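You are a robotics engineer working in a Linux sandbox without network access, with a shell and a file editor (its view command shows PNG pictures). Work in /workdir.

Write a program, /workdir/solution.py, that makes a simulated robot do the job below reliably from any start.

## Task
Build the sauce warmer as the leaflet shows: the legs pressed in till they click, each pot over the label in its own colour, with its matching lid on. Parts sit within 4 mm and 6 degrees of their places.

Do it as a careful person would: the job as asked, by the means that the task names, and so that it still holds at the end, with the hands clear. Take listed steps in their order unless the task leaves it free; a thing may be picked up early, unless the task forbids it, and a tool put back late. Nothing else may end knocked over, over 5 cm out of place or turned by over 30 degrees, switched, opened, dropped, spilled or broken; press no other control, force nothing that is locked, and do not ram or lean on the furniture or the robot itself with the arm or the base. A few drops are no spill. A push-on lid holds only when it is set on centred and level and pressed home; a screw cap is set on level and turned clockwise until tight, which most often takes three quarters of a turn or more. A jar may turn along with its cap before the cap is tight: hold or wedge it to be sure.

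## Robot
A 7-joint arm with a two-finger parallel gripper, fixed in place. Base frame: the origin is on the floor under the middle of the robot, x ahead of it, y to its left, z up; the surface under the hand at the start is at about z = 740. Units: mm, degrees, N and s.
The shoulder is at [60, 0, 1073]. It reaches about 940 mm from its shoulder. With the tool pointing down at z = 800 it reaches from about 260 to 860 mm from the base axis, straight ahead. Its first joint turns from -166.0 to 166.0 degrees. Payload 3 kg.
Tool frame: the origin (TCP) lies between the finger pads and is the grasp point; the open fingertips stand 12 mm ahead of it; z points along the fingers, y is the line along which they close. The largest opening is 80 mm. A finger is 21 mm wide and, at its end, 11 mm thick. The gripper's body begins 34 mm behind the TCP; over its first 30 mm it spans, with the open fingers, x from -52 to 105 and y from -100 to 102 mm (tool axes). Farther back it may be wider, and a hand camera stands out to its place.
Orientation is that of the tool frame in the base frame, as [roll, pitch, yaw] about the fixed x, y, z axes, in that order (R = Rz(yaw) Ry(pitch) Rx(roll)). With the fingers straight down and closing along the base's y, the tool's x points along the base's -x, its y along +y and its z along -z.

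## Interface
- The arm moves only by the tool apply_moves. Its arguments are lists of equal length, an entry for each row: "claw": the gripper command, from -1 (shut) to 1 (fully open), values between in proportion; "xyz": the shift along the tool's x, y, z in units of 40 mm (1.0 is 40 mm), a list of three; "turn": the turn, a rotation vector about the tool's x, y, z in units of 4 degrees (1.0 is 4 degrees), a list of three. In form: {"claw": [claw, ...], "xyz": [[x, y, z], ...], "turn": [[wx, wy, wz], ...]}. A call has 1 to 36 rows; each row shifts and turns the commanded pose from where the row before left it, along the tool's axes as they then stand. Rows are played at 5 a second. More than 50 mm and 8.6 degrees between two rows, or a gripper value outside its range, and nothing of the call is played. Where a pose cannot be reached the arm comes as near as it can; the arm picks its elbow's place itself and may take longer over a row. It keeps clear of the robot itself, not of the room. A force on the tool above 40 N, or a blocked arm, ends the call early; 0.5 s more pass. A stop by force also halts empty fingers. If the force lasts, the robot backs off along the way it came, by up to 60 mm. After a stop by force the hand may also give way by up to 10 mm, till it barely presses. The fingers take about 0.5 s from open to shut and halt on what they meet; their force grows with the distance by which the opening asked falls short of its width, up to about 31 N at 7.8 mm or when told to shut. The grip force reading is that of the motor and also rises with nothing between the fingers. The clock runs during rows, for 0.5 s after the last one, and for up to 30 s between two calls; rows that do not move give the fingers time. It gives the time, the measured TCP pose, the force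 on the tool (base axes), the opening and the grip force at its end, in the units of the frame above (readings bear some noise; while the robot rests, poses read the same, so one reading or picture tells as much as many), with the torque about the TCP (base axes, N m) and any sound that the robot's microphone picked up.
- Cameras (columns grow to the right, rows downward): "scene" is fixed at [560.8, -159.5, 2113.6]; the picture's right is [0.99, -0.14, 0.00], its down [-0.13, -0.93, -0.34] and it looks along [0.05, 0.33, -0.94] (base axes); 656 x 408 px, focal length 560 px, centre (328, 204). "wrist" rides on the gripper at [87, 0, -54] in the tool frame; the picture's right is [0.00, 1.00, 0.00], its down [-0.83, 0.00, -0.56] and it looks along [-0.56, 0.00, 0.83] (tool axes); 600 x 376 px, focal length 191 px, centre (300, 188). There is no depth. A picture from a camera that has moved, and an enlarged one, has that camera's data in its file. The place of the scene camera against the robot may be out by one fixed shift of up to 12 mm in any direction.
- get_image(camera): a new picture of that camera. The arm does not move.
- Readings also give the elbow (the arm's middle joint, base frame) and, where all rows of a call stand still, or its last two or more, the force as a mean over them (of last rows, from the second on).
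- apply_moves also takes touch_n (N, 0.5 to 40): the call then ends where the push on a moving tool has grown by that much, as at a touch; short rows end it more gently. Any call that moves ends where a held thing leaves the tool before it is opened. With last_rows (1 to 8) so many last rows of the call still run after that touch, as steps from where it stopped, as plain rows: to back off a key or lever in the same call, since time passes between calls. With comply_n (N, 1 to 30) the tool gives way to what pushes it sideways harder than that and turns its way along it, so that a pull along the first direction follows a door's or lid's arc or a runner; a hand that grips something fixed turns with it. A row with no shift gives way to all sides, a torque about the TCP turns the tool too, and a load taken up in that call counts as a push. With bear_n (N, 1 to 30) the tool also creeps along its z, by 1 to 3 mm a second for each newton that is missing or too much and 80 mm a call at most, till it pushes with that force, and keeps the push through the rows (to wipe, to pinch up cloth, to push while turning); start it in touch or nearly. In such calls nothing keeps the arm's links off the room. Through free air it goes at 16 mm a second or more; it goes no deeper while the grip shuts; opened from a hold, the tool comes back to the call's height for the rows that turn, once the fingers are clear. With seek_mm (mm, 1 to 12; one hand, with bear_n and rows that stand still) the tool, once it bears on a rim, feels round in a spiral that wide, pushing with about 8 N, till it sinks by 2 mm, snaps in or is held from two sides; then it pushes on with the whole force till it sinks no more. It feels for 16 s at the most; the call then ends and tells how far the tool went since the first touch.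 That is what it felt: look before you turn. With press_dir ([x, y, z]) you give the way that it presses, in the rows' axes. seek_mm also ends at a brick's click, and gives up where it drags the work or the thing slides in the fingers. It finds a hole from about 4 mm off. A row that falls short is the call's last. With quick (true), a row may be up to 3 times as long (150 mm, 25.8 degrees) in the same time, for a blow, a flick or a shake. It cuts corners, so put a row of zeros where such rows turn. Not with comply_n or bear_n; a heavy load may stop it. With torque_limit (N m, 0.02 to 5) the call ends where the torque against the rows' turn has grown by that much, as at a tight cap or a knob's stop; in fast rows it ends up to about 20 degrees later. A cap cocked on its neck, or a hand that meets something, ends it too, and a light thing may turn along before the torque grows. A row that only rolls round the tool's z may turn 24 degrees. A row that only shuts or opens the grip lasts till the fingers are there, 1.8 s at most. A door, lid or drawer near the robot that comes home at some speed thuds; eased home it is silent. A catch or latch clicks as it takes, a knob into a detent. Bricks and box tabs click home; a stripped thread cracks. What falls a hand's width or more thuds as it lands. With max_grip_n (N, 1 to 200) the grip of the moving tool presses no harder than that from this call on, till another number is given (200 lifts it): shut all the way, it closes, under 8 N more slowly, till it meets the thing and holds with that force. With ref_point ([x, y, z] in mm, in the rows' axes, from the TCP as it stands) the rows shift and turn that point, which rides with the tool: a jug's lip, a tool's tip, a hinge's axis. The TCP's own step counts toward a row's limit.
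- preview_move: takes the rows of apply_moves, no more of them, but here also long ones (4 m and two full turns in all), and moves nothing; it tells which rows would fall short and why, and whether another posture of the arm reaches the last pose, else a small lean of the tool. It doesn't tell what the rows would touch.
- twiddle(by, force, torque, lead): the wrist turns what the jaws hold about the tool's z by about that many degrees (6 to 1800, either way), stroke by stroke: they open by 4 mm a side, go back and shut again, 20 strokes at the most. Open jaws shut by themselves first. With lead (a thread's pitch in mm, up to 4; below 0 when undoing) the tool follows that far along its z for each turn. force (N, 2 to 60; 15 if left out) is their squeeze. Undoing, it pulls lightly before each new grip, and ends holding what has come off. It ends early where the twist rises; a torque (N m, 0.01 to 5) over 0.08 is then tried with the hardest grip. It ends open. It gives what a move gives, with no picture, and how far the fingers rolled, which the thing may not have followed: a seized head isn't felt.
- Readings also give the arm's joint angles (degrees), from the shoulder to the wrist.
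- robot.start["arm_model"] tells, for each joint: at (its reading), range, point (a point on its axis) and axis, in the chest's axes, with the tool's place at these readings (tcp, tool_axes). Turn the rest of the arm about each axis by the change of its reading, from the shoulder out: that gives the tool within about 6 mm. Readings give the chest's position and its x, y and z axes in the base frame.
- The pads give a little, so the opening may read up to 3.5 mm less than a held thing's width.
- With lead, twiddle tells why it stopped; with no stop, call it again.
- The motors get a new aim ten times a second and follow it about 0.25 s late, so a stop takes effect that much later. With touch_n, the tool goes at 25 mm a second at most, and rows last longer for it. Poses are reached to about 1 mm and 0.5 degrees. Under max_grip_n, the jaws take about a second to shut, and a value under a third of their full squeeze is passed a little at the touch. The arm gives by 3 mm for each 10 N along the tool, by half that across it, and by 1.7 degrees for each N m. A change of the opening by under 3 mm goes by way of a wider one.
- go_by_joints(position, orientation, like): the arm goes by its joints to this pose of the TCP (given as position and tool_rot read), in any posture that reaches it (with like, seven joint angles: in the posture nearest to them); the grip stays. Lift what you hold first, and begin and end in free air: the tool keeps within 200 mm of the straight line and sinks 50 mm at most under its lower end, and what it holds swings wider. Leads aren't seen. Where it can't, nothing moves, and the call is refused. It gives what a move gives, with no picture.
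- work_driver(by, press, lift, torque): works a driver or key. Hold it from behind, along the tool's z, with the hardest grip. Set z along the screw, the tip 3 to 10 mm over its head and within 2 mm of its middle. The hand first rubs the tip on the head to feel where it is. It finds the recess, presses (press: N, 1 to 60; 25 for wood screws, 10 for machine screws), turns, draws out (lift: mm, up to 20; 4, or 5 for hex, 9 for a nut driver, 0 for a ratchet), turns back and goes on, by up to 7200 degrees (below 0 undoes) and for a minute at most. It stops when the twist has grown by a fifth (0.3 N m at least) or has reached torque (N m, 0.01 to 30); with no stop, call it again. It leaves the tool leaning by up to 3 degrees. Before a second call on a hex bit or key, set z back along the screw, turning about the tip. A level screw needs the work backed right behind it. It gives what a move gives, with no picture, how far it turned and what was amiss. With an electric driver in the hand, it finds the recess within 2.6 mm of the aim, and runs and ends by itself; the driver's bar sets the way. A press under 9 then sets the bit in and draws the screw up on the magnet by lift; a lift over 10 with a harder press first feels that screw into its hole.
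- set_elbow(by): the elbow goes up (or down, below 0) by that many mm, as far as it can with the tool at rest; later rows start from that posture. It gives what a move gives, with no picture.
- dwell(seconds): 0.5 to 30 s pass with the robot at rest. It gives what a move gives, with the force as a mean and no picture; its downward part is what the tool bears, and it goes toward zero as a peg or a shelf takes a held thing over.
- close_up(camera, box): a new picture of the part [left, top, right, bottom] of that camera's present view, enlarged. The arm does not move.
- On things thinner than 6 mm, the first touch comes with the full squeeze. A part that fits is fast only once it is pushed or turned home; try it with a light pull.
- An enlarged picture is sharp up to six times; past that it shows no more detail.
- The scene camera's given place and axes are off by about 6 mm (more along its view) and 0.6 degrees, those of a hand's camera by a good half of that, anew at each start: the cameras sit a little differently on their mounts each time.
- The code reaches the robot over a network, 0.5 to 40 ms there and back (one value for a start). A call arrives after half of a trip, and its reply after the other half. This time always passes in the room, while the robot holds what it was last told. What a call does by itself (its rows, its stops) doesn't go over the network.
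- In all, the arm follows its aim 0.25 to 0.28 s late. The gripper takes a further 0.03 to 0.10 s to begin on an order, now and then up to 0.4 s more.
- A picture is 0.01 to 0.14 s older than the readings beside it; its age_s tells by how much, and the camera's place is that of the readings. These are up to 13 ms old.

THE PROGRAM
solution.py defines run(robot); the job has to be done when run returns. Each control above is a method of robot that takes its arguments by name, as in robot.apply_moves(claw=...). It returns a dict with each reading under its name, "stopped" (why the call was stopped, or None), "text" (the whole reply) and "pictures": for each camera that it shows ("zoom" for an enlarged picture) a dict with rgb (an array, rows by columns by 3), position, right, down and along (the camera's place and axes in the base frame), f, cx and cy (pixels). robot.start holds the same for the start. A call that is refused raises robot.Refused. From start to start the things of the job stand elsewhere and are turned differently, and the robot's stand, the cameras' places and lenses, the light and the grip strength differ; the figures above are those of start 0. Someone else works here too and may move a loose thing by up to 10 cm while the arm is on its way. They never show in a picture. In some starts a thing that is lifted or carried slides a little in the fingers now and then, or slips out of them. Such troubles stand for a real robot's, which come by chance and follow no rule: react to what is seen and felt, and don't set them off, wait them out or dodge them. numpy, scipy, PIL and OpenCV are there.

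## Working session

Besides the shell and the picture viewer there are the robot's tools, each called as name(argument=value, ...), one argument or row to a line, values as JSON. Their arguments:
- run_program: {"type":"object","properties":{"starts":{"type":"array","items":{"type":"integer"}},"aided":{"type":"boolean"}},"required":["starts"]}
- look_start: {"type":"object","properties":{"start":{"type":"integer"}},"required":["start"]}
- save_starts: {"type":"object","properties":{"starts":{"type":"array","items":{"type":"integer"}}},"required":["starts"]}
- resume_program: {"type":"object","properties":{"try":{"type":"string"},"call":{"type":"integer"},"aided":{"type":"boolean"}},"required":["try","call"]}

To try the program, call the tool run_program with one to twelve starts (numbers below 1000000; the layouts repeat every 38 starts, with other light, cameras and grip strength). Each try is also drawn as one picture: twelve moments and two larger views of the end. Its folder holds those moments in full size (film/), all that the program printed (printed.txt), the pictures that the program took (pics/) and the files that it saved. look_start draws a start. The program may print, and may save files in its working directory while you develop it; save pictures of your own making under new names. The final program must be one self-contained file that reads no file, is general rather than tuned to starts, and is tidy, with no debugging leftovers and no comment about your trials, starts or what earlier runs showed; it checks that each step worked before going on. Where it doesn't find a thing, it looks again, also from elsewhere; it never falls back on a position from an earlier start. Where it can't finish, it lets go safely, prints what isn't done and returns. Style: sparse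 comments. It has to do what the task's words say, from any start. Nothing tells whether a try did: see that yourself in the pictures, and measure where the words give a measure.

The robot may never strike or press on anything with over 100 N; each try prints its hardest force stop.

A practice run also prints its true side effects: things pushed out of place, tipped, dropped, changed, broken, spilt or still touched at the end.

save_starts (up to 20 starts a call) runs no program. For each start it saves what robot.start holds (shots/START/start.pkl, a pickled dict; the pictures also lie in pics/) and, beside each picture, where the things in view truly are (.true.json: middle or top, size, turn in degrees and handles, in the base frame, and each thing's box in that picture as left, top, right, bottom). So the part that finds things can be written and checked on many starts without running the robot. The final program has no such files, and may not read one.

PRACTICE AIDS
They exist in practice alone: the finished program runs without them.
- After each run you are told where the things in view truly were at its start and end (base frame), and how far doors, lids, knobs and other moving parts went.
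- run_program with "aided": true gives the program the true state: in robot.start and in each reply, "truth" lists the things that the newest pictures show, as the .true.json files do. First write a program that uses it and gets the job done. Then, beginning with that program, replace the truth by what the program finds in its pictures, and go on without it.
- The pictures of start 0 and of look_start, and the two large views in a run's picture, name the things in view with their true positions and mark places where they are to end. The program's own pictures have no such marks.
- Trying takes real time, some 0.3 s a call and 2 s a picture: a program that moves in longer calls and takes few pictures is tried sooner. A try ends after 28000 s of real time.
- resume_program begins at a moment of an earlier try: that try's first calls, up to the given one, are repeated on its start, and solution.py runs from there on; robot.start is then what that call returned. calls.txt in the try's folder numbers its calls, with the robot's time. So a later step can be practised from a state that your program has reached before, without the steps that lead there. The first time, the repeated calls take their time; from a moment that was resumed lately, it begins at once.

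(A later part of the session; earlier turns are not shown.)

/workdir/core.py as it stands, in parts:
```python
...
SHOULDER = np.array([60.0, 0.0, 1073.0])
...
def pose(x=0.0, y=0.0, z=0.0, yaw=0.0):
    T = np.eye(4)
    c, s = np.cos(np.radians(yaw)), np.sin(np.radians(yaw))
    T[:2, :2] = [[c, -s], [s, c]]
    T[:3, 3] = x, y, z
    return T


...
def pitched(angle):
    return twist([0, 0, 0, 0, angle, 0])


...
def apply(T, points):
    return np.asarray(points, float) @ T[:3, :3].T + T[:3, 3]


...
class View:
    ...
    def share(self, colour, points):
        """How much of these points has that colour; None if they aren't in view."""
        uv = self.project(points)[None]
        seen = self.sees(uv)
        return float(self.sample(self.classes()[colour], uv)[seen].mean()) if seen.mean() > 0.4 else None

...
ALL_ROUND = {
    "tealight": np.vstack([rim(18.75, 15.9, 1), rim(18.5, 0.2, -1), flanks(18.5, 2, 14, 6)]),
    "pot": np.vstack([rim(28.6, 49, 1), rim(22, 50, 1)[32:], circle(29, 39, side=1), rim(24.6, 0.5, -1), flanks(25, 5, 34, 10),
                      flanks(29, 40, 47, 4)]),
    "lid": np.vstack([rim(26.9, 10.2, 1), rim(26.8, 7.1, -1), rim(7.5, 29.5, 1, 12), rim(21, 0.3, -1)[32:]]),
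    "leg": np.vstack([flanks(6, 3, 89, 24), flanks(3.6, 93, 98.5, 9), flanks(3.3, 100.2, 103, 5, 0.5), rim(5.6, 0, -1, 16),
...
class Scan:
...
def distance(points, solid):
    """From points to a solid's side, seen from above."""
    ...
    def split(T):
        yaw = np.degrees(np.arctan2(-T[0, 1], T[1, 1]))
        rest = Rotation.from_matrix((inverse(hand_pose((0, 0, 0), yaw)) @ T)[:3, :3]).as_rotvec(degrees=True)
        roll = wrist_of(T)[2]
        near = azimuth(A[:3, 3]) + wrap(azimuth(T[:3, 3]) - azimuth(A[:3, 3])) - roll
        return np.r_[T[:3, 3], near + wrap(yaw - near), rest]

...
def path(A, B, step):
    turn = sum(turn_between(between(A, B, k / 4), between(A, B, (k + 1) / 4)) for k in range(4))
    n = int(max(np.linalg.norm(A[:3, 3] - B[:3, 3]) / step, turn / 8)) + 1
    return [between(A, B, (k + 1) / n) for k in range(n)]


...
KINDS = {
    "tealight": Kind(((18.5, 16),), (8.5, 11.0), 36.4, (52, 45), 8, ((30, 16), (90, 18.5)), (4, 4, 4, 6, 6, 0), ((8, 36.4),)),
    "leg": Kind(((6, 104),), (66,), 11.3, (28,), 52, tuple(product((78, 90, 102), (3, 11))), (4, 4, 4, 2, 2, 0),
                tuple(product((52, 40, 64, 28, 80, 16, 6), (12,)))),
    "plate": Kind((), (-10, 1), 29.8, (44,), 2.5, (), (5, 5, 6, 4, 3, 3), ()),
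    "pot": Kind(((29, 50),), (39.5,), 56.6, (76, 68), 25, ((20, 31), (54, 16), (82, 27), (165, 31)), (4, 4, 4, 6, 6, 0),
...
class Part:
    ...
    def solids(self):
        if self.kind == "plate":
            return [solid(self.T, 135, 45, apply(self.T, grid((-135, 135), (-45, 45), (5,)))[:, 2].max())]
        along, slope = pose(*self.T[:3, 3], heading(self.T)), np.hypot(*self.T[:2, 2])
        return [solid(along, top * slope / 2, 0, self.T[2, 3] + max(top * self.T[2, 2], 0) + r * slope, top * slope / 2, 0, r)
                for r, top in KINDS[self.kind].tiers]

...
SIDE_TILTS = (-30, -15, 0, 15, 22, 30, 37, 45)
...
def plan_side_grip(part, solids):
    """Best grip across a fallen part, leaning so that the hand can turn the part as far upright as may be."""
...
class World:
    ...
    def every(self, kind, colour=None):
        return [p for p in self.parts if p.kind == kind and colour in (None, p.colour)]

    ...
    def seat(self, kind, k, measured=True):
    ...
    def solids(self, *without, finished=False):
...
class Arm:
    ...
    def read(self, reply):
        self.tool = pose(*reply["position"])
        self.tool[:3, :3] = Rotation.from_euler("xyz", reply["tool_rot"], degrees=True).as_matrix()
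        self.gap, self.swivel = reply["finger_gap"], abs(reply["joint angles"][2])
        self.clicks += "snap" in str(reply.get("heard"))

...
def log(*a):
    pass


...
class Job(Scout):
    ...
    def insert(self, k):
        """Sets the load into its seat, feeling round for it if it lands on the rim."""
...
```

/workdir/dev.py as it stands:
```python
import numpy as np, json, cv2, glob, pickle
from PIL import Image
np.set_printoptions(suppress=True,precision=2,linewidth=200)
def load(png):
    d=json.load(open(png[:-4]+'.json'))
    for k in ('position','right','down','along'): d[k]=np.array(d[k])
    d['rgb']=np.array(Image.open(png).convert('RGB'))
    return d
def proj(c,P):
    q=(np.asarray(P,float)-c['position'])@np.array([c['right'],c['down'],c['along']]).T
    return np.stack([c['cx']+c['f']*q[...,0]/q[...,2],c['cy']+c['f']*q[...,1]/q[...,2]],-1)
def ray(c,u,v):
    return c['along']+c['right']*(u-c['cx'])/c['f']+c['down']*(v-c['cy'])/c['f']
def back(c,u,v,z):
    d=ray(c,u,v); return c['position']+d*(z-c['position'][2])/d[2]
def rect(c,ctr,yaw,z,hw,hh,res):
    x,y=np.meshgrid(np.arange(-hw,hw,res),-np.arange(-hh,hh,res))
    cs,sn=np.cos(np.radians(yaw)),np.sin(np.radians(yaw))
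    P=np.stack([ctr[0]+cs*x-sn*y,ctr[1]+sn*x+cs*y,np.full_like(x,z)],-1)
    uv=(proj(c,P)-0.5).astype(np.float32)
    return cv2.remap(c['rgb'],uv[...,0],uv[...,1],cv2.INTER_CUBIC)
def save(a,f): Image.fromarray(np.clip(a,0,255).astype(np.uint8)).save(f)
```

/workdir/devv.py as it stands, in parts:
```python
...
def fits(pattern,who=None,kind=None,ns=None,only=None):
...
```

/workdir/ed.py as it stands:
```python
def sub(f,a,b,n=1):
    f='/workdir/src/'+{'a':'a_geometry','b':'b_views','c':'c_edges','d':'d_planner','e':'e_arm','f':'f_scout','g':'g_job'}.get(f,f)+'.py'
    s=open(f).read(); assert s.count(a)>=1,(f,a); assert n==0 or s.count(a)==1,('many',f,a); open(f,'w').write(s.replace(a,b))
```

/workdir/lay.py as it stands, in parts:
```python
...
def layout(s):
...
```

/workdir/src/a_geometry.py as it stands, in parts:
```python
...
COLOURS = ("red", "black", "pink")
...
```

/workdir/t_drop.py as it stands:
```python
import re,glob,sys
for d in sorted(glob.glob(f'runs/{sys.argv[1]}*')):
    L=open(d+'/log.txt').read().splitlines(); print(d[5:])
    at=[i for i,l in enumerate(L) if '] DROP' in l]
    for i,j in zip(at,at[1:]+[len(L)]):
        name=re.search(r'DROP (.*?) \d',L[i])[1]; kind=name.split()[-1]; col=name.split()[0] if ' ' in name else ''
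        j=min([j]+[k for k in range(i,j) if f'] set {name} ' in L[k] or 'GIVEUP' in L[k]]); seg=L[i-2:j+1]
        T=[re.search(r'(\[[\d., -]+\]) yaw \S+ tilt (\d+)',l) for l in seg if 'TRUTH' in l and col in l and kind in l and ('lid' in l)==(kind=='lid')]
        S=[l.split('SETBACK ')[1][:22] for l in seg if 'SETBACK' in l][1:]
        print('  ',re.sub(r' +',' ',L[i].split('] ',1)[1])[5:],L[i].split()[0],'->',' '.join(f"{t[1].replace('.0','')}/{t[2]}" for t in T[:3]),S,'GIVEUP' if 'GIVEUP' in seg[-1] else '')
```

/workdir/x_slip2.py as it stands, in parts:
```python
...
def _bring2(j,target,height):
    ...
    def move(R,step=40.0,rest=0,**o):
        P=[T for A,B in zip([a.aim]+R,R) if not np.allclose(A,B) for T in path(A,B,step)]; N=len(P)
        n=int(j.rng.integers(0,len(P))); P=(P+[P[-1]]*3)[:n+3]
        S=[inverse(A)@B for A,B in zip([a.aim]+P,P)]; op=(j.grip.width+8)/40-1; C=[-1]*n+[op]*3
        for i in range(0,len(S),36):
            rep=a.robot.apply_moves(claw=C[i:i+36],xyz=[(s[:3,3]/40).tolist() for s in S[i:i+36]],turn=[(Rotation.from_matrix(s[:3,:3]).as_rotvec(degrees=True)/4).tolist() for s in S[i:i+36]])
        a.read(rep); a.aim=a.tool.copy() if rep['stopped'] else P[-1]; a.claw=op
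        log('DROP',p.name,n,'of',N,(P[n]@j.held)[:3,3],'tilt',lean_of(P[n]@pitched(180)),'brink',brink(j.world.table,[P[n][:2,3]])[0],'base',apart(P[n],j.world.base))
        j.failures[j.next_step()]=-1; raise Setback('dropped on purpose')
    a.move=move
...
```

run_program(
  starts=[239,160,222,230,236,240],
  aided=true,
)

```text
start 239: the program ran to its end; ended at 645 s after 459 calls; force stops 0; side effects: none; picture: runs/054_start239/film.png
truly, at the start (base frame, mm): slate base middle [375.0, 446.0, 751.0], turned -142.0 degrees; warmer plate middle [196.0, 664.0, 758.0], turned 41.0 degrees; tealight middle [582.0, 474.0, 748.0], turned 17.0 degrees; red sauce pot middle [675.0, 291.0, 769.0], turned -39.0 degrees; red pot lid middle [781.0, 235.0, 759.0], turned -35.0 degrees; tealight middle [660.0, 404.0, 748.0], turned -48.0 degrees; black sauce pot middle [801.0, 78.0, 765.0], turned 68.0 degrees; black pot lid middle [696.0, -6.0, 755.0], turned 138.0 degrees; tealight middle [421.0, 185.0, 748.0], turned 20.0 degrees; pink sauce pot middle [589.0, 109.0, 769.0], turned 22.0 degrees; pink pot lid middle [401.0, 277.0, 755.0], turned 90.0 degrees; warmer leg middle [201.0, 522.0, 800.0], turned 131.0 degrees; warmer leg middle [246.0, 561.0, 800.0], turned 131.0 degrees; warmer leg middle [291.0, 601.0, 800.0], turned 131.0 degrees; warmer leg middle [336.0, 640.0, 800.0], turned 131.0 degrees; green pot tray middle [679.0, 183.0, 747.0], turned -46.0 degrees
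truly, at the end (base frame, mm): slate base middle [375.0, 446.0, 751.0], turned -142.0 degrees; warmer plate middle [381.0, 440.0, 842.0], turned 38.0 degrees; red sauce pot middle [446.0, 491.0, 832.0], turned -9.0 degrees; red pot lid middle [781.0, 235.0, 759.0], turned -35.0 degrees; black sauce pot middle [380.0, 440.0, 832.0], turned 124.0 degrees; black pot lid middle [696.0, -6.0, 755.0], turned 138.0 degrees; pink sauce pot middle [315.0, 390.0, 832.0], turned 69.0 degrees; pink pot lid middle [401.0, 277.0, 755.0], turned 90.0 degrees; warmer leg middle [458.0, 542.0, 800.0], turned 95.0 degrees; warmer leg middle [499.0, 488.0, 800.0], turned 128.0 degrees; warmer leg middle [262.0, 390.0, 800.0], turned 123.0 degrees; warmer leg middle [303.0, 336.0, 800.0], turned 133.0 degrees; warmer leaflet middle [608.0, 655.0, 873.0], turned -47.0 degrees; green leg tray middle [219.0, 637.0, 753.0], turned -49.0 degrees
Setback: dropped on purpose
Setback: dropped on purpose
Setback: dropped on purpose
Setback: dropped on purpose
Setback: dropped on purpose
Setback: dropped on purpose
Done.

start 160: the program ran to its end; ended at 800 s after 511 calls; force stops 0; side effects: none; picture: runs/054_start160/film.png
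truly, at the start (base frame, mm): slate base middle [681.0, 14.0, 751.0], turned 72.0 degrees; warmer plate middle [590.0, 402.0, 758.0], turned 9.0 degrees; tealight middle [685.0, -375.0, 752.0], turned -137.0 degrees; red sauce pot middle [525.0, -461.0, 765.0], turned -163.0 degrees; red pot lid middle [657.0, -255.0, 759.0], turned -57.0 degrees; tealight middle [789.0, -446.0, 748.0], turned 175.0 degrees; black sauce pot middle [811.0, -359.0, 765.0], turned 62.0 degrees; black pot lid middle [504.0, -375.0, 759.0], turned 91.0 degrees; tealight middle [470.0, -2.0, 748.0], turned -23.0 degrees; pink sauce pot middle [479.0, -136.0, 765.0], turned -156.0 degrees; pink pot lid middle [824.0, -241.0, 755.0], turned 16.0 degrees; warmer leg middle [520.0, 279.0, 800.0], turned 99.0 degrees; warmer leg middle [579.0, 289.0, 800.0], turned 99.0 degrees; warmer leg middle [638.0, 299.0, 800.0], turned 99.0 degrees; warmer leg middle [697.0, 309.0, 800.0], turned 99.0 degrees
truly, at the end (base frame, mm): slate base middle [680.0, 14.0, 751.0], turned 72.0 degrees; warmer plate middle [672.0, 17.0, 842.0], turned -108.0 degrees; tealight middle [672.0, 17.0, 764.0], turned -105.0 degrees; red sauce pot middle [647.0, -61.0, 832.0], turned -13.0 degrees; red pot lid middle [657.0, -255.0, 759.0], turned -57.0 degrees; tealight middle [697.0, 94.0, 764.0], turned 142.0 degrees; black sauce pot middle [877.0, -421.0, 765.0], turned 62.0 degrees; black pot lid middle [501.0, -372.0, 759.0], turned 90.0 degrees; pink sauce pot middle [698.0, 94.0, 832.0], turned -145.0 degrees; pink pot lid middle [824.0, -241.0, 755.0], turned 16.0 degrees; warmer leg middle [666.0, -111.0, 800.0], turned 56.0 degrees; warmer leg middle [601.0, -90.0, 800.0], turned 61.0 degrees; warmer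 leg middle [743.0, 124.0, 800.0], turned 81.0 degrees; warmer leg middle [679.0, 145.0, 800.0], turned 86.0 degrees; warmer leaflet middle [907.0, 29.0, 873.0], turned -87.0 degrees
Setback: the black pot isn't where it was
Setback: dropped on purpose
Setback: dropped on purpose
Setback: there is no room to grip the black pot
Setback: there is no room to grip the black pot
Setback: there is no room to grip the black pot
Setback: there is no room to grip the black pot
Setback: dropped on purpose
Setback: dropped on purpose
Not done: black pot 2

start 222: the program ran to its end; ended at 1000 s after 608 calls; force stops 0; side effects: none; picture: runs/054_start222/film.png
truly, at the start (base frame, mm): slate base middle [391.0, 434.0, 751.0], turned -137.0 degrees; warmer plate middle [213.0, 650.0, 758.0], turned 46.0 degrees; tealight middle [614.0, 112.0, 752.0], turned -132.0 degrees; red sauce pot middle [863.0, 289.0, 765.0], turned 3.0 degrees; red pot lid middle [610.0, 412.0, 755.0], turned -161.0 degrees; tealight middle [734.0, 290.0, 752.0], turned 54.0 degrees; black sauce pot middle [652.0, 173.0, 769.0], turned -147.0 degrees; black pot lid middle [449.0, 282.0, 755.0], turned -28.0 degrees; tealight middle [456.0, 183.0, 748.0], turned 103.0 degrees; pink sauce pot middle [673.0, -35.0, 765.0], turned 4.0 degrees; pink pot lid middle [750.0, 28.0, 755.0], turned -147.0 degrees; warmer leg middle [229.0, 509.0, 800.0], turned 136.0 degrees; warmer leg middle [271.0, 552.0, 800.0], turned 136.0 degrees; warmer leg middle [313.0, 595.0, 800.0], turned 136.0 degrees; warmer leg middle [355.0, 637.0, 800.0], turned 136.0 degrees; green leg tray middle [238.0, 626.0, 753.0], turned -44.0 degrees
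truly, at the end (base frame, mm): slate base middle [391.0, 434.0, 751.0], turned -137.0 degrees; warmer plate middle [397.0, 427.0, 842.0], turned 42.0 degrees; red sauce pot middle [458.0, 482.0, 832.0], turned -129.0 degrees; red pot lid middle [610.0, 412.0, 755.0], turned -161.0 degrees; black sauce pot middle [397.0, 427.0, 832.0], turned -106.0 degrees; black pot lid middle [459.0, 272.0, 755.0], turned -12.0 degrees; tealight middle [336.0, 371.0, 764.0], turned 130.0 degrees; pink sauce pot middle [464.0, 371.0, 766.0], turned -71.0 degrees; pink pot lid middle [750.0, 28.0, 755.0], turned -147.0 degrees; warmer leg middle [465.0, 536.0, 800.0], turned 118.0 degrees; warmer leg middle [511.0, 486.0, 800.0], turned 138.0 degrees; warmer leg middle [283.0, 368.0, 800.0], turned 127.0 degrees; warmer leg middle [329.0, 318.0, 800.0], turned 143.0 degrees; green leg tray middle [238.0, 626.0, 753.0], turned -44.0 degrees; warmer leaflet middle [634.0, 649.0, 873.0], turned -50.0 degrees
Setback: dropped on purpose
Setback: dropped on purpose
Setback: dropped on purpose
Setback: dropped on purpose
Setback: dropped on purpose
Setback: there is no room to grip the pink pot
Setback: there is no room to grip the pink pot
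Setback: there is no room to grip the pink pot
Setback: there is no room to grip the pink pot
Not done: pink pot 3

start 230: the program ran to its end; ended at 973 s after 587 calls; force stops 0; side effects: none; picture: runs/054_start230/film.png
truly, at the start (base frame, mm): slate base middle [522.0, 351.0, 751.0], turned -52.0 degrees; warmer plate middle [258.0, 586.0, 758.0], turned 39.0 degrees; tealight middle [837.0, 180.0, 752.0], turned -143.0 degrees; red sauce pot middle [929.0, 67.0, 765.0], turned 47.0 degrees; red pot lid middle [533.0, 140.0, 755.0], turned 2.0 degrees; tealight middle [389.0, 216.0, 748.0], turned 136.0 degrees; black sauce pot middle [686.0, 390.0, 765.0], turned -167.0 degrees; black pot lid middle [709.0, 4.0, 759.0], turned 44.0 degrees; tealight middle [845.0, -34.0, 748.0], turned -101.0 degrees; pink sauce pot middle [452.0, 180.0, 765.0], turned -139.0 degrees; pink pot lid middle [754.0, 192.0, 759.0], turned 42.0 degrees; warmer leg middle [257.0, 443.0, 800.0], turned 129.0 degrees; warmer leg middle [304.0, 481.0, 800.0], turned 129.0 degrees; warmer leg middle [351.0, 519.0, 800.0], turned 129.0 degrees; warmer leg middle [397.0, 556.0, 800.0], turned 129.0 degrees; green leg tray middle [280.0, 558.0, 753.0], turned -51.0 degrees
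truly, at the end (base frame, mm): slate base middle [521.0, 351.0, 751.0], turned -52.0 degrees; warmer plate middle [527.0, 357.0, 842.0], turned -52.0 degrees; red sauce pot middle [476.0, 422.0, 832.0], turned 15.0 degrees; red pot lid middle [533.0, 140.0, 755.0], turned 2.0 degrees; black sauce pot middle [526.0, 356.0, 832.0], turned -158.0 degrees; black pot lid middle [709.0, 4.0, 759.0], turned 44.0 degrees; pink sauce pot middle [576.0, 292.0, 832.0], turned 122.0 degrees; pink pot lid middle [754.0, 192.0, 759.0], turned 42.0 degrees; warmer leg middle [425.0, 434.0, 800.0], turned 112.0 degrees; warmer leg middle [479.0, 475.0, 800.0], turned 113.0 degrees; warmer leg middle [577.0, 237.0, 800.0], turned 92.0 degrees; warmer leg middle [630.0, 279.0, 800.0], turned 97.0 degrees; warmer leaflet middle [780.0, 539.0, 873.0], turned -45.0 degrees; green leg tray middle [280.0, 559.0, 753.0], turned -51.0 degrees
Setback: dropped on purpose
Setback: dropped on purpose
Setback: dropped on purpose
Setback: the red pot isn't where it was
Setback: dropped on purpose
Setback: dropped on purpose
Setback: dropped on purpose
Done.

start 236: the program ran to its end; ended at 670 s after 455 calls; force stops 0; side effects: none; picture: runs/054_start236/film.png
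truly, at the start (base frame, mm): slate base middle [681.0, 14.0, 751.0], turned 72.0 degrees; warmer plate middle [590.0, 403.0, 758.0], turned 10.0 degrees; tealight middle [685.0, -375.0, 752.0], turned -137.0 degrees; red sauce pot middle [525.0, -461.0, 765.0], turned -163.0 degrees; red pot lid middle [657.0, -255.0, 759.0], turned -57.0 degrees; tealight middle [789.0, -446.0, 748.0], turned 175.0 degrees; black sauce pot middle [811.0, -359.0, 765.0], turned 62.0 degrees; black pot lid middle [504.0, -375.0, 759.0], turned 92.0 degrees; tealight middle [470.0, -2.0, 748.0], turned -23.0 degrees; pink sauce pot middle [479.0, -136.0, 765.0], turned -156.0 degrees; pink pot lid middle [824.0, -241.0, 755.0], turned 16.0 degrees; warmer leg middle [520.0, 279.0, 800.0], turned 100.0 degrees; warmer leg middle [579.0, 289.0, 800.0], turned 100.0 degrees; warmer leg middle [638.0, 299.0, 800.0], turned 100.0 degrees; warmer leg middle [697.0, 309.0, 800.0], turned 100.0 degrees; green leg tray middle [596.0, 368.0, 753.0], turned -80.0 degrees
truly, at the end (base frame, mm): slate base middle [680.0, 14.0, 751.0], turned 72.0 degrees; warmer plate middle [672.0, 16.0, 842.0], turned -108.0 degrees; red sauce pot middle [648.0, -62.0, 832.0], turned -124.0 degrees; red pot lid middle [657.0, -255.0, 759.0], turned -57.0 degrees; black sauce pot middle [672.0, 17.0, 832.0], turned 95.0 degrees; black pot lid middle [504.0, -375.0, 759.0], turned 92.0 degrees; pink sauce pot middle [698.0, 95.0, 832.0], turned -143.0 degrees; pink pot lid middle [824.0, -241.0, 755.0], turned 16.0 degrees; warmer leg middle [666.0, -111.0, 800.0], turned 57.0 degrees; warmer leg middle [601.0, -90.0, 800.0], turned 62.0 degrees; warmer leg middle [743.0, 124.0, 800.0], turned 82.0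 degrees; warmer leg middle [679.0, 145.0, 800.0], turned 87.0 degrees; warmer leaflet middle [907.0, 29.0, 873.0], turned -87.0 degrees
Setback: dropped on purpose
Setback: dropped on purpose
Setback: dropped on purpose
Setback: dropped on purpose
Setback: dropped on purpose
Setback: dropped on purpose
Done.

start 240: the program ran to its end; ended at 1948 s after 1040 calls; force stops 0; side effects: none; picture: runs/054_start240/film.png
truly, at the start (base frame, mm): slate base middle [453.0, 255.0, 751.0], turned -45.0 degrees; warmer plate middle [188.0, 524.0, 758.0], turned 47.0 degrees; tealight middle [789.0, 96.0, 752.0], turned 93.0 degrees; red sauce pot middle [629.0, -36.0, 769.0], turned 95.0 degrees; red pot lid middle [727.0, 144.0, 759.0], turned 93.0 degrees; tealight middle [687.0, 58.0, 752.0], turned -148.0 degrees; black sauce pot middle [573.0, 308.0, 765.0], turned 112.0 degrees; black pot lid middle [813.0, -96.0, 755.0], turned 93.0 degrees; tealight middle [643.0, 232.0, 748.0], turned -107.0 degrees; pink sauce pot middle [710.0, -156.0, 765.0], turned -46.0 degrees; pink pot lid middle [446.0, 55.0, 755.0], turned -71.0 degrees; warmer leg middle [207.0, 383.0, 800.0], turned 137.0 degrees; warmer leg middle [248.0, 427.0, 800.0], turned 137.0 degrees; warmer leg middle [289.0, 470.0, 800.0], turned 137.0 degrees; warmer leg middle [330.0, 514.0, 800.0], turned 137.0 degrees; green pot tray middle [679.0, 35.0, 747.0], turned -45.0 degrees
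truly, at the end (base frame, mm): slate base middle [452.0, 254.0, 751.0], turned -45.0 degrees; warmer plate middle [458.0, 261.0, 842.0], turned -45.0 degrees; red sauce pot middle [455.0, 451.0, 767.0], turned -133.0 degrees; red pot lid middle [727.0, 144.0, 759.0], turned 93.0 degrees; black sauce pot middle [458.0, 260.0, 832.0], turned 112.0 degrees; black pot lid middle [813.0, -96.0, 755.0], turned 93.0 degrees; tealight middle [515.0, 202.0, 764.0], turned -107.0 degrees; pink sauce pot middle [595.0, 56.0, 769.0], turned -23.0 degrees; pink pot lid middle [446.0, 55.0, 755.0], turned -71.0 degrees; warmer leg middle [346.0, 324.0, 800.0], turned 115.0 degrees; warmer leg middle [394.0, 372.0, 800.0], turned 120.0 degrees; warmer leg middle [521.0, 148.0, 800.0], turned 90.0 degrees; warmer leg middle [569.0, 196.0, 800.0], turned 95.0 degrees; warmer leaflet middle [642.0, 484.0, 873.0], turned -48.0 degrees; green pot tray middle [679.0, 35.0, 747.0], turned -45.0 degrees; green leg tray middle [214.0, 500.0, 753.0], turned -43.0 degrees
Setback: dropped on purpose
Setback: the red pot isn't where it was
Setback: dropped on purpose
Setback: dropped on purpose
Setback: the red pot isn't where it was
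Setback: the red pot isn't where it was
Setback: there is no room to grip the red pot
Setback: there is no room to grip the red pot
Setback: dropped on purpose
Setback: dropped on purpose
Setback: dropped on purpose
Setback: there is no room to grip the pink pot
Setback: there is no room to grip the pink pot
Setback: there is no room to grip the pink pot
Setback: there is no room to grip the pink pot
Not done: red pot 1, pink pot 3
```

```bash
cd /workdir; python3 t_drop.py 054 | sed -E "s/'there is no room to gr'/NR/g; s/'the ([a-z]+) pot isn't wher?e? ?'/MV/g; s/'dropped on purpose'//" | cut -c1-210; grep -n -B3 -A12 "SETBACK the black pot isn" runs/054_start160/log.txt | grep -E "black pot" | cut -c1-160
```

```text
054_start160
   red pot 14 of 18 [ 621.98 -141.85 865.6 ] tilt 0.01 brink 0 base 166.22 [225 -> [556, -306, 769]/0 [629, -107, 870]/0 [] 
   red pot 11 of 13 [637.11 -86.34 877. ] tilt 0.01 brink 0 base 109.13 [280 -> [629, -107, 870]/0 [] 
   pink pot 4 of 14 [533.96 -7.06 774.95] tilt 0.00 brink 0 base 146.90 [435 -> [517, -32, 765]/0 [525, 4, 765]/0 [] 
   pink pot 1 of 11 [535.75 25.85 774.5 ] tilt 0.04 brink 0 base 145.04 [462 -> [525, 4, 765]/0 [] 
054_start222
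   red pot 16 of 18 [483.23 469.98 877. ] tilt 30.00 brink 0 base 99.21 [196 -> [530, 435, 775]/108 [543, 331, 765]/0 [] 
   red pot 0 of 10 [543.97 330.83 785.7 ] tilt 0.10 brink 0 base 183.45 [261 ->  [] 
   black pot 10 of 15 [476.48 348.77 868.5 ] tilt 0.03 brink 0 base 119.65 [311 -> [479, 345, 765]/0 [459, 367, 765]/0 [] 
   black pot 4 of 9 [451.44 372.48 866.05] tilt 0.00 brink 0 base 86.32 [337 -> [459, 367, 765]/0 [] 
   pink pot 18 of 23 [392.3 340.95 864.95] tilt 0.01 brink 4.09 base 92.73 [389 -> [463, 372, 766]/82 [464, 371, 766]/83 [NR, NR, NR, NR] 
054_start230
   red pot 15 of 23 [614.31 364.41 864.79] tilt 43.99 brink 0 base 94.08 [203 -> [630, 358, 765]/0 [] 
   black pot 1 of 7 [686.67 390.9 809.76] tilt 8.00 brink 0 base 169.31 [232 -> [684, 387, 765]/0 [] 
   black pot 2 of 8 [667.27 403.92 810.37] tilt 7.96 brink 0 base 155.05 [258 -> [594, 468, 765]/0 ["the red pot isn't wher"] 
   red pot 8 of 11 [498.99 413.2 889.9 ] tilt 22.07 brink 0 base 64.69 [416 -> [519, 403, 870]/0 [] 
   pink pot 6 of 11 [523.96 244.42 889.52] tilt 0.06 brink 0 base 107.88 [486 -> [475, 211, 767]/82 [431, 232, 765]/0 [469, 247, 765]/0 [] 
   pink pot 3 of 9 [473.19 249.71 865.54] tilt 0.04 brink 12.06 base 112.23 [538 -> [469, 247, 765]/0 [] 
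054_start236
   black pot 1 of 10 [ 781.62 -359.83 784.91] tilt 22.07 brink 0 base 387.43 [84 -> [805, -360, 765]/0 [] 
   black pot 0 of 9 [ 803.11 -358.97 785.18] tilt 22.00 brink 0 base 393.24 [110 -> [606, -365, 769]/0 [] 
   red pot 2 of 18 [ 533.01 -434.66 810.8 ] tilt 0.15 brink 57.77 base 472.03 [275 -> [526, -457, 765]/0 [] 
   red pot 17 of 18 [646.01 -61.79 877. ] tilt 0.00 brink 0 base 83.14 [302 -> [639, -87, 870]/0 [] 
   pink pot 9 of 16 [580.44 40.47 877.45] tilt 0.03 brink 0 base 102.31 [370 -> [574, 34, 765]/0 [567, 92, 765]/0 [] 
   pink pot 2 of 13 [570.78 116.89 775. ] tilt 15.56 brink 0 base 150.41 [402 -> [567, 92, 765]/0 [] 
054_start239
   red pot 8 of 14 [539.03 408.02 844.92] tilt 0.00 brink 0 base 168.13 [205 -> [548, 400, 765]/0 [] 
   red pot 7 of 9 [443.8 470.26 877. ] tilt 0.01 brink 0 base 72.72 [234 -> [443, 461, 870]/0 [] 
   black pot 5 of 23 [690. 173.29 809.7 ] tilt 0.10 brink 0 base 416.87 [290 -> [710, 153, 769]/0 [639, 213, 769]/0 [] 
   black pot 5 of 20 [621.56 228.73 813.57] tilt 0.15 brink 0 base 328.97 [317 -> [639, 213, 769]/0 [] 
   pink pot 16 of 18 [315.09 389.11 894.9 ] tilt 0.00 brink 23.04 base 83.76 [373 -> [340, 382, 870]/0 [] 
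   pink pot 0 of 2 [314.79 390.11 880.24] tilt 0.00 brink 22.57 base 84.33 [409 -> [338, 384, 870]/0 [] 
054_start240
   red pot 7 of 17 [537.5 105.5 867.78] tilt 0.04 brink 0 base 171.46 [198 -> [631, 189, 774]/103 [637, 196, 773]/103 [673, 44, 771]/82 ["the red pot isn't wher"] 
   red pot 16 of 21 [479.11 316.73 868.1 ] tilt 0.01 brink 0 base 68.41 [310 -> [541, 416, 767]/83 [541, 415, 766]/84 [] 
   black pot 5 of 6 [631.25 245.26 776. ] tilt 22.00 brink 0 base 179.39 [345 -> [615, 263, 765]/0 [558, 310, 765]/0 ["the red pot isn't wher", "the red pot isn't wher", NR, NR] 
   black pot 5 of 11 [546.08 310.99 865.21] tilt 15.00 brink 0 base 111.63 [558 -> [558, 310, 765]/0 [] 
   pink pot 9 of 19 [598.31 49.22 798.15] tilt 0.07 brink 0 base 252.64 [637 -> [605, 38, 769]/0 [595, 56, 769]/0 [] 
   pink pot 1 of 10 [588.79 68.77 801.25] tilt 0.12 brink 0 base 230.48 [687 -> [595, 56, 769]/0 [NR, NR, NR, NR] 
64-[72 100s] pin black pot 0.09 [ 811.49 -354.52  740.  ] [0.96 4.76] 0.00
65:[72 100s] SETBACK the black pot isn't where it was
77-[91 128s]    candidate black pot 0.32 0.81 [ 877.1  -421.91  740.  ]
```

```bash
cd /workdir; awk '{n=substr($1,2)+0; if (n>=687 && n<=790) print}' runs/054_start240/log.txt | grep -vE "tray|warmer|confirm (red|black|pink) lid|legs|TRUTH.*lid" | sed -E 's/ +/ /g' | cut -c1-120 | head -50
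```

```text
[687 1163s] TRUTH pink sauce pot [595.0, 56.0, 769.0] yaw -23.00 tilt 0 was [605.0, 38.0, 769.0] tcp [576. 88.9 897.1]
[687 1163s] DROP pink pot 1 of 10 [588.79 68.77 801.25] tilt 0.12 brink 0 base 230.48
[687 1163s] SETBACK dropped on purpose
[703 1185s] suspect red pot 0.82 [449.56 451.5 ] 742.00
[712 1198s] hunt red pot 0.57 [454.87 451.21 764.24] 81.32 -33.58
[712 1198s] suspect red pot 0.43 [595.86 56.56] 742.00
[719 1217s] hunt red pot 0.58 [594.58 55.94 768.93] 1.31 -145.33
[719 1217s] suspect red pot 0.36 [429.23 297.25] 845.00
[728 1237s] hunt red pot 0.27 [416.85 280.13 873.71] 157.85 -171.84
[737 1256s] hunt red pot 0.54 [455.3 451.29 763.75] 81.05 -34.42
[737 1256s] suspect pink pot 0.33 [489.36 233.33] 845.00
[746 1276s] hunt pink pot 0.27 [506.66 211.49 791.85] 30.17 58.40
[746 1276s] confirm black pot 0.71 [457. 260.26 807. ] [0.09 0.05]
[757 1308s] confirm red pot 0.67 [594.4 56.26 743.92] [-0.65 0. ]
[757 1308s] suspect pink pot 0.42 [452.29 450.31] 742.00
[765 1323s] hunt pink pot 0.54 [454.78 451.29 764.78] 81.41 -33.79
[765 1323s] suspect pink pot 0.36 [429.27 297.25] 845.00
[774 1344s] hunt pink pot 0.26 [417.03 278.33 872.89] 155.53 -167.80
[774 1344s] suspect pink pot 0.31 [454.34 190.41] 845.00
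[781 1362s] hunt pink pot 0.29 [506.54 215.07 788.25] 37.00 48.08
[781 1362s] confirm black pot 0.64 [456.78 260.04 807. ] [-0.22 -0.22]
[781 1362s] SETBACK there is no room to grip the pink pot
```

```bash
cd /workdir; cat lay.py | head -50; ls shots | tr '\n' ' '; head -30 t_lg4.py
```

```text
from dev import *
import os
def layout(s):
    T={}
    fs=glob.glob(f'shots/{s%38}/pics/*.true.json')+glob.glob(f'shots/{s%38}/*.true.json')
    for f in fs:
        d=json.load(open(f)); d=d if isinstance(d,list) else d.get('things',d)
        for t in d: T[(t['name'],tuple(t['centre']))]=t
    for f in glob.glob('runs/*/truth.json'):
        if int(f.split('start')[1].split('/')[0])%38==s%38:
            for t in json.load(open(f)): T[(t['name'],tuple(t['centre']))]=t
    return list(T.values())
if __name__=='__main__':
    import matplotlib
0 1 10 11 12 13 14 15 16 17 18 19 2 20 21 22 23 24 25 26 27 28 29 3 30 31 32 33 34 35 36 37 4 5 6 7 8 9 from devv import *
import sys,time
np.set_printoptions(suppress=True,precision=1,linewidth=200)
for c in pickle.load(open('tmp/legcases.pkl','rb')):
    eye=Eye(); eye.mount,eye.gain=c['mount'],c['gain']; V=[View(load(f),eye,t,g) for f,(i,t,g) in zip(c['files'],c['views'])]
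    t=c['t']; p=c['start'][:3,3]; t0=time.time()
    B=search_widely(V,rectangle(48,6,0,spacing=1.2),np.r_[p[:2],TABLE+22],(35,35,20,0,20,90))
    out=[]
    for W in (V,[v.vivid() for v in V]):
        R=[fit_about((0,0,52),W,ALL_ROUND['leg'],pose(*B[:3,3]+(0,0,dz),yaw_of(B)+yaw)@pitched(s)@pose(z=-52),np.array([2,3,5,2,2,0.]),13) for s in(78,90,102) for yaw in(0,180) for dz in(3,10)]
        R=[fit_about((0,0,52),W,ALL_ROUND['leg'],T,np.array([2,3,5,2,2,0.]),4) for T,_ in sorted(R,key=lambda r:-r[1])[:3]]
        T,f=max(R,key=lambda r:r[1]); out.append('%.2f %s %.0f'%(f,apply(T,(0,0,52))-t['centre'],lean_of(T)-t['tilt']))
    print(c['d'][-3:],c['n'],'off %.0f'%np.hypot(*(p[:2]-t['centre'][:2])),'z %.0f tilt %.0f'%(t['centre'][2],t['tilt']),B[:3,3]-t['centre'],'|',' | '.join(out),round(time.time()-t0),flush=True)
```

```bash
cd /workdir; python3 - <<'E'
from ed import sub
sub('d','''    askew = (0,) if is_leg else np.arange(0, 360, 20) if lean > 172 else (0, -14, 14)
    for (height, width), off, tilt, flip in product(KINDS[part.kind].girths, askew, SIDE_TILTS, (0, 180)):
''','''    askew = (0,) if is_leg else np.arange(0, 360, 20) if lean > 172 else (0, -14, 14)
    ends = [((25, 50), -90), ((25, 50), 90)] * int(part.kind == "pot" and abs(lean - 90) < 15)
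    for ((height, width), off), tilt, flip in product([*product(KINDS[part.kind].girths, askew), *ends], SIDE_TILTS, (0, 180)):
''')
sub('d','''            cost = max(lean - tilt - (55 if flip else 25), 0) / 15 + 3 * (lean < 172 and off != 0)
''','''            cost = max(lean - tilt - (55 if flip else 25), 0) / 15 + (lean < 172) * abs(off) ** 0.5
''')
E
python3 build.py; cat > t_lie2.py <<'E'
import sys; sys.path.insert(0,'tmp')
import core_old,core
from lay import layout
from core import *
def world(M,s):
    L=layout(s); w=M.World(); g=lambda n:[t for t in L if t['name']==n]
    b=g('slate base')[0]; w.base=pose(*b['centre'][:2],762,b['yaw'])
    for t in g('warmer leaflet')[:1]: w.leaflet=pose(*t['centre'][:2],0,t['yaw'])@pose(0,-96.5)
    w.trays=[pose(*t['centre'][:2],0,t['yaw']) for t in g('green pot tray')[:1]]
    for kind in('leg','plate'):
        for k,p in enumerate(w.every(kind)): p.T=w.seat(kind,k); p.seat=k
    p=w.every('pot')[0]; p.T=w.seat('pot',0); p.seat=0
    return w
if __name__=='__main__':
  rng=np.random.default_rng(0); R=[]
  for s in range(0,38,2):
    w=world(core,s); S=w.solids()
    for _ in range(40):
        c=apply(w.base,(rng.uniform(-260,260),rng.uniform(-170,170),0)); c[2]=766
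        if min(distance(c,t) for t in S)<33 or np.hypot(*(c-SHOULDER)[:2])>800: continue
        T=pose(*c,rng.uniform(0,360))@pitched(82)@pose(z=-25)
        R.append([M.plan_side_grip(M.Part('pot','red',T),S)[0] for M in(core_old,core)]+[min(distance(c,t) for t in S[:3])])
  R=np.array(R); print(len(R),'no grip old/new',np.isinf(R[:,:2]).mean(0), 'near',np.isinf(R[R[:,2]<60,:2]).mean(0),(R[:,2]<60).sum())
E
OMP_NUM_THREADS=1 python3 t_lie2.py
```

```text
379 no grip old/new [0.12 0.04] near [0.27 0.11] 125
```

```bash
cd /workdir; cat > t_hc.py <<'E'
from devv import *
import re
for d in sorted(glob.glob('runs/054*')+glob.glob('runs/050*')+glob.glob('runs/035*')):
    try: F=pickle.load(open(d+'/fits.pkl','rb')); C=pickle.load(open(d+'/calls.pkl','rb'))
    except Exception: continue
    H=[(int(m[1]),m[2],m[3],float(m[4]),np.array(m[5].split(),float),float(m[6]),float(m[7])) for m in re.finditer(r'\[(\d+) \d+s\] hunt (\w+) (pot|lid) ([\d.]+) \[(.*?)\] ([\d.]+) ([-\d.]+)',open(d+'/log.txt').read())]
    out=[]
    for n,col,kind,fo,c,lean,head in H:
        if fo<.45: continue
        try: f=next(fits(d,ns=[n]))
        except Exception: continue
        T=pose(*c,head)@pitched(lean)@pose(z=-KINDS[kind].middle); P=apply(T,ALL_ROUND[kind][:,:3]*(.9,.9,1))
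        sh=[np.mean([v.share(k,P) or 0 for v in f['V']]) for k in COLOURS]
        tr=[t for m,_,_,r in C if n-8<m<=n for t in r.get('truth') or [] if np.linalg.norm(t['centre']-c)<15]
        out.append('%s:%s/%d '%(col[0]+kind[0],tr[0]['name'][0] if tr else '-',lean)+','.join('%d'%(100*s) for s in sh))
    if out: print(d[5:],' | '.join(dict.fromkeys(out))[:330])
E
OMP_NUM_THREADS=1 python3 t_hc.py
```

```text
035_start111 bp:b/1 0,52,0 | pp:p/0 0,7,52 | pl:p/21 0,0,87
035_start112 bp:b/80 0,43,0 | pp:p/107 2,1,70
035_start132 rl:r/18 88,2,0 | rp:r/81 64,0,0 | bp:b/81 0,41,1 | pp:p/62 0,1,74 | pl:p/21 0,0,95
035_start68 pp:p/179 1,0,85
035_start69 bl:b/2 0,65,0 | bp:b/30 0,33,0
035_start94 rl:r/14 99,0,0 | rp:r/80 80,0,0 | rl:r/1 95,0,0
050_start217 bl:b/0 0,60,0
054_start160 rp:r/78 63,0,0 | rp:r/0 47,2,0 | bp:b/1 0,26,0 | bp:b/1 0,25,0 | pp:p/0 0,0,50
054_start222 rp:r/102 82,0,1 | rp:r/0 47,1,0 | bp:b/1 0,44,0 | pp:p/81 3,0,77 | pp:p/81 3,0,78 | pp:p/79 3,0,75 | pp:p/79 3,0,77 | pp:p/79 3,0,78
054_start230 rp:r/1 47,1,0 | rp:r/0 44,1,0 | rp:r/0 47,8,0 | pp:p/81 0,0,61 | pp:p/0 2,0,52
054_start236 rp:r/0 48,5,1 | pp:p/1 1,0,50 | pp:p/1 1,0,47
054_start239 rp:r/0 49,3,0 | bp:b/0 0,31,0 | pp:p/0 0,1,52 | pp:p/0 0,1,50
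054_start240 rp:r/101 88,0,0 | rp:r/79 63,0,0 | rp:r/79 65,0,0 | rp:r/83 55,0,0 | rp:r/81 60,0,0 | rp:r/81 64,0,0 | rp:r/81 74,0,0 | rp:r/80 74,0,0 | rp:r/78 75,0,0 | bp:b/0 0,36,0 | rp:r/77 74,0,0 | rp:p/1 0,1,50 | pp:r/81 73,0,0 | rp:r/81 73,0,0 | rp:p/1 0,2,52 | rp:r/80 73,0,0 | pp:r/78 75,0,0 | pp:r/78 74,0,0 | rp:r/81 71,0,0 | rp:p/1 0,
```

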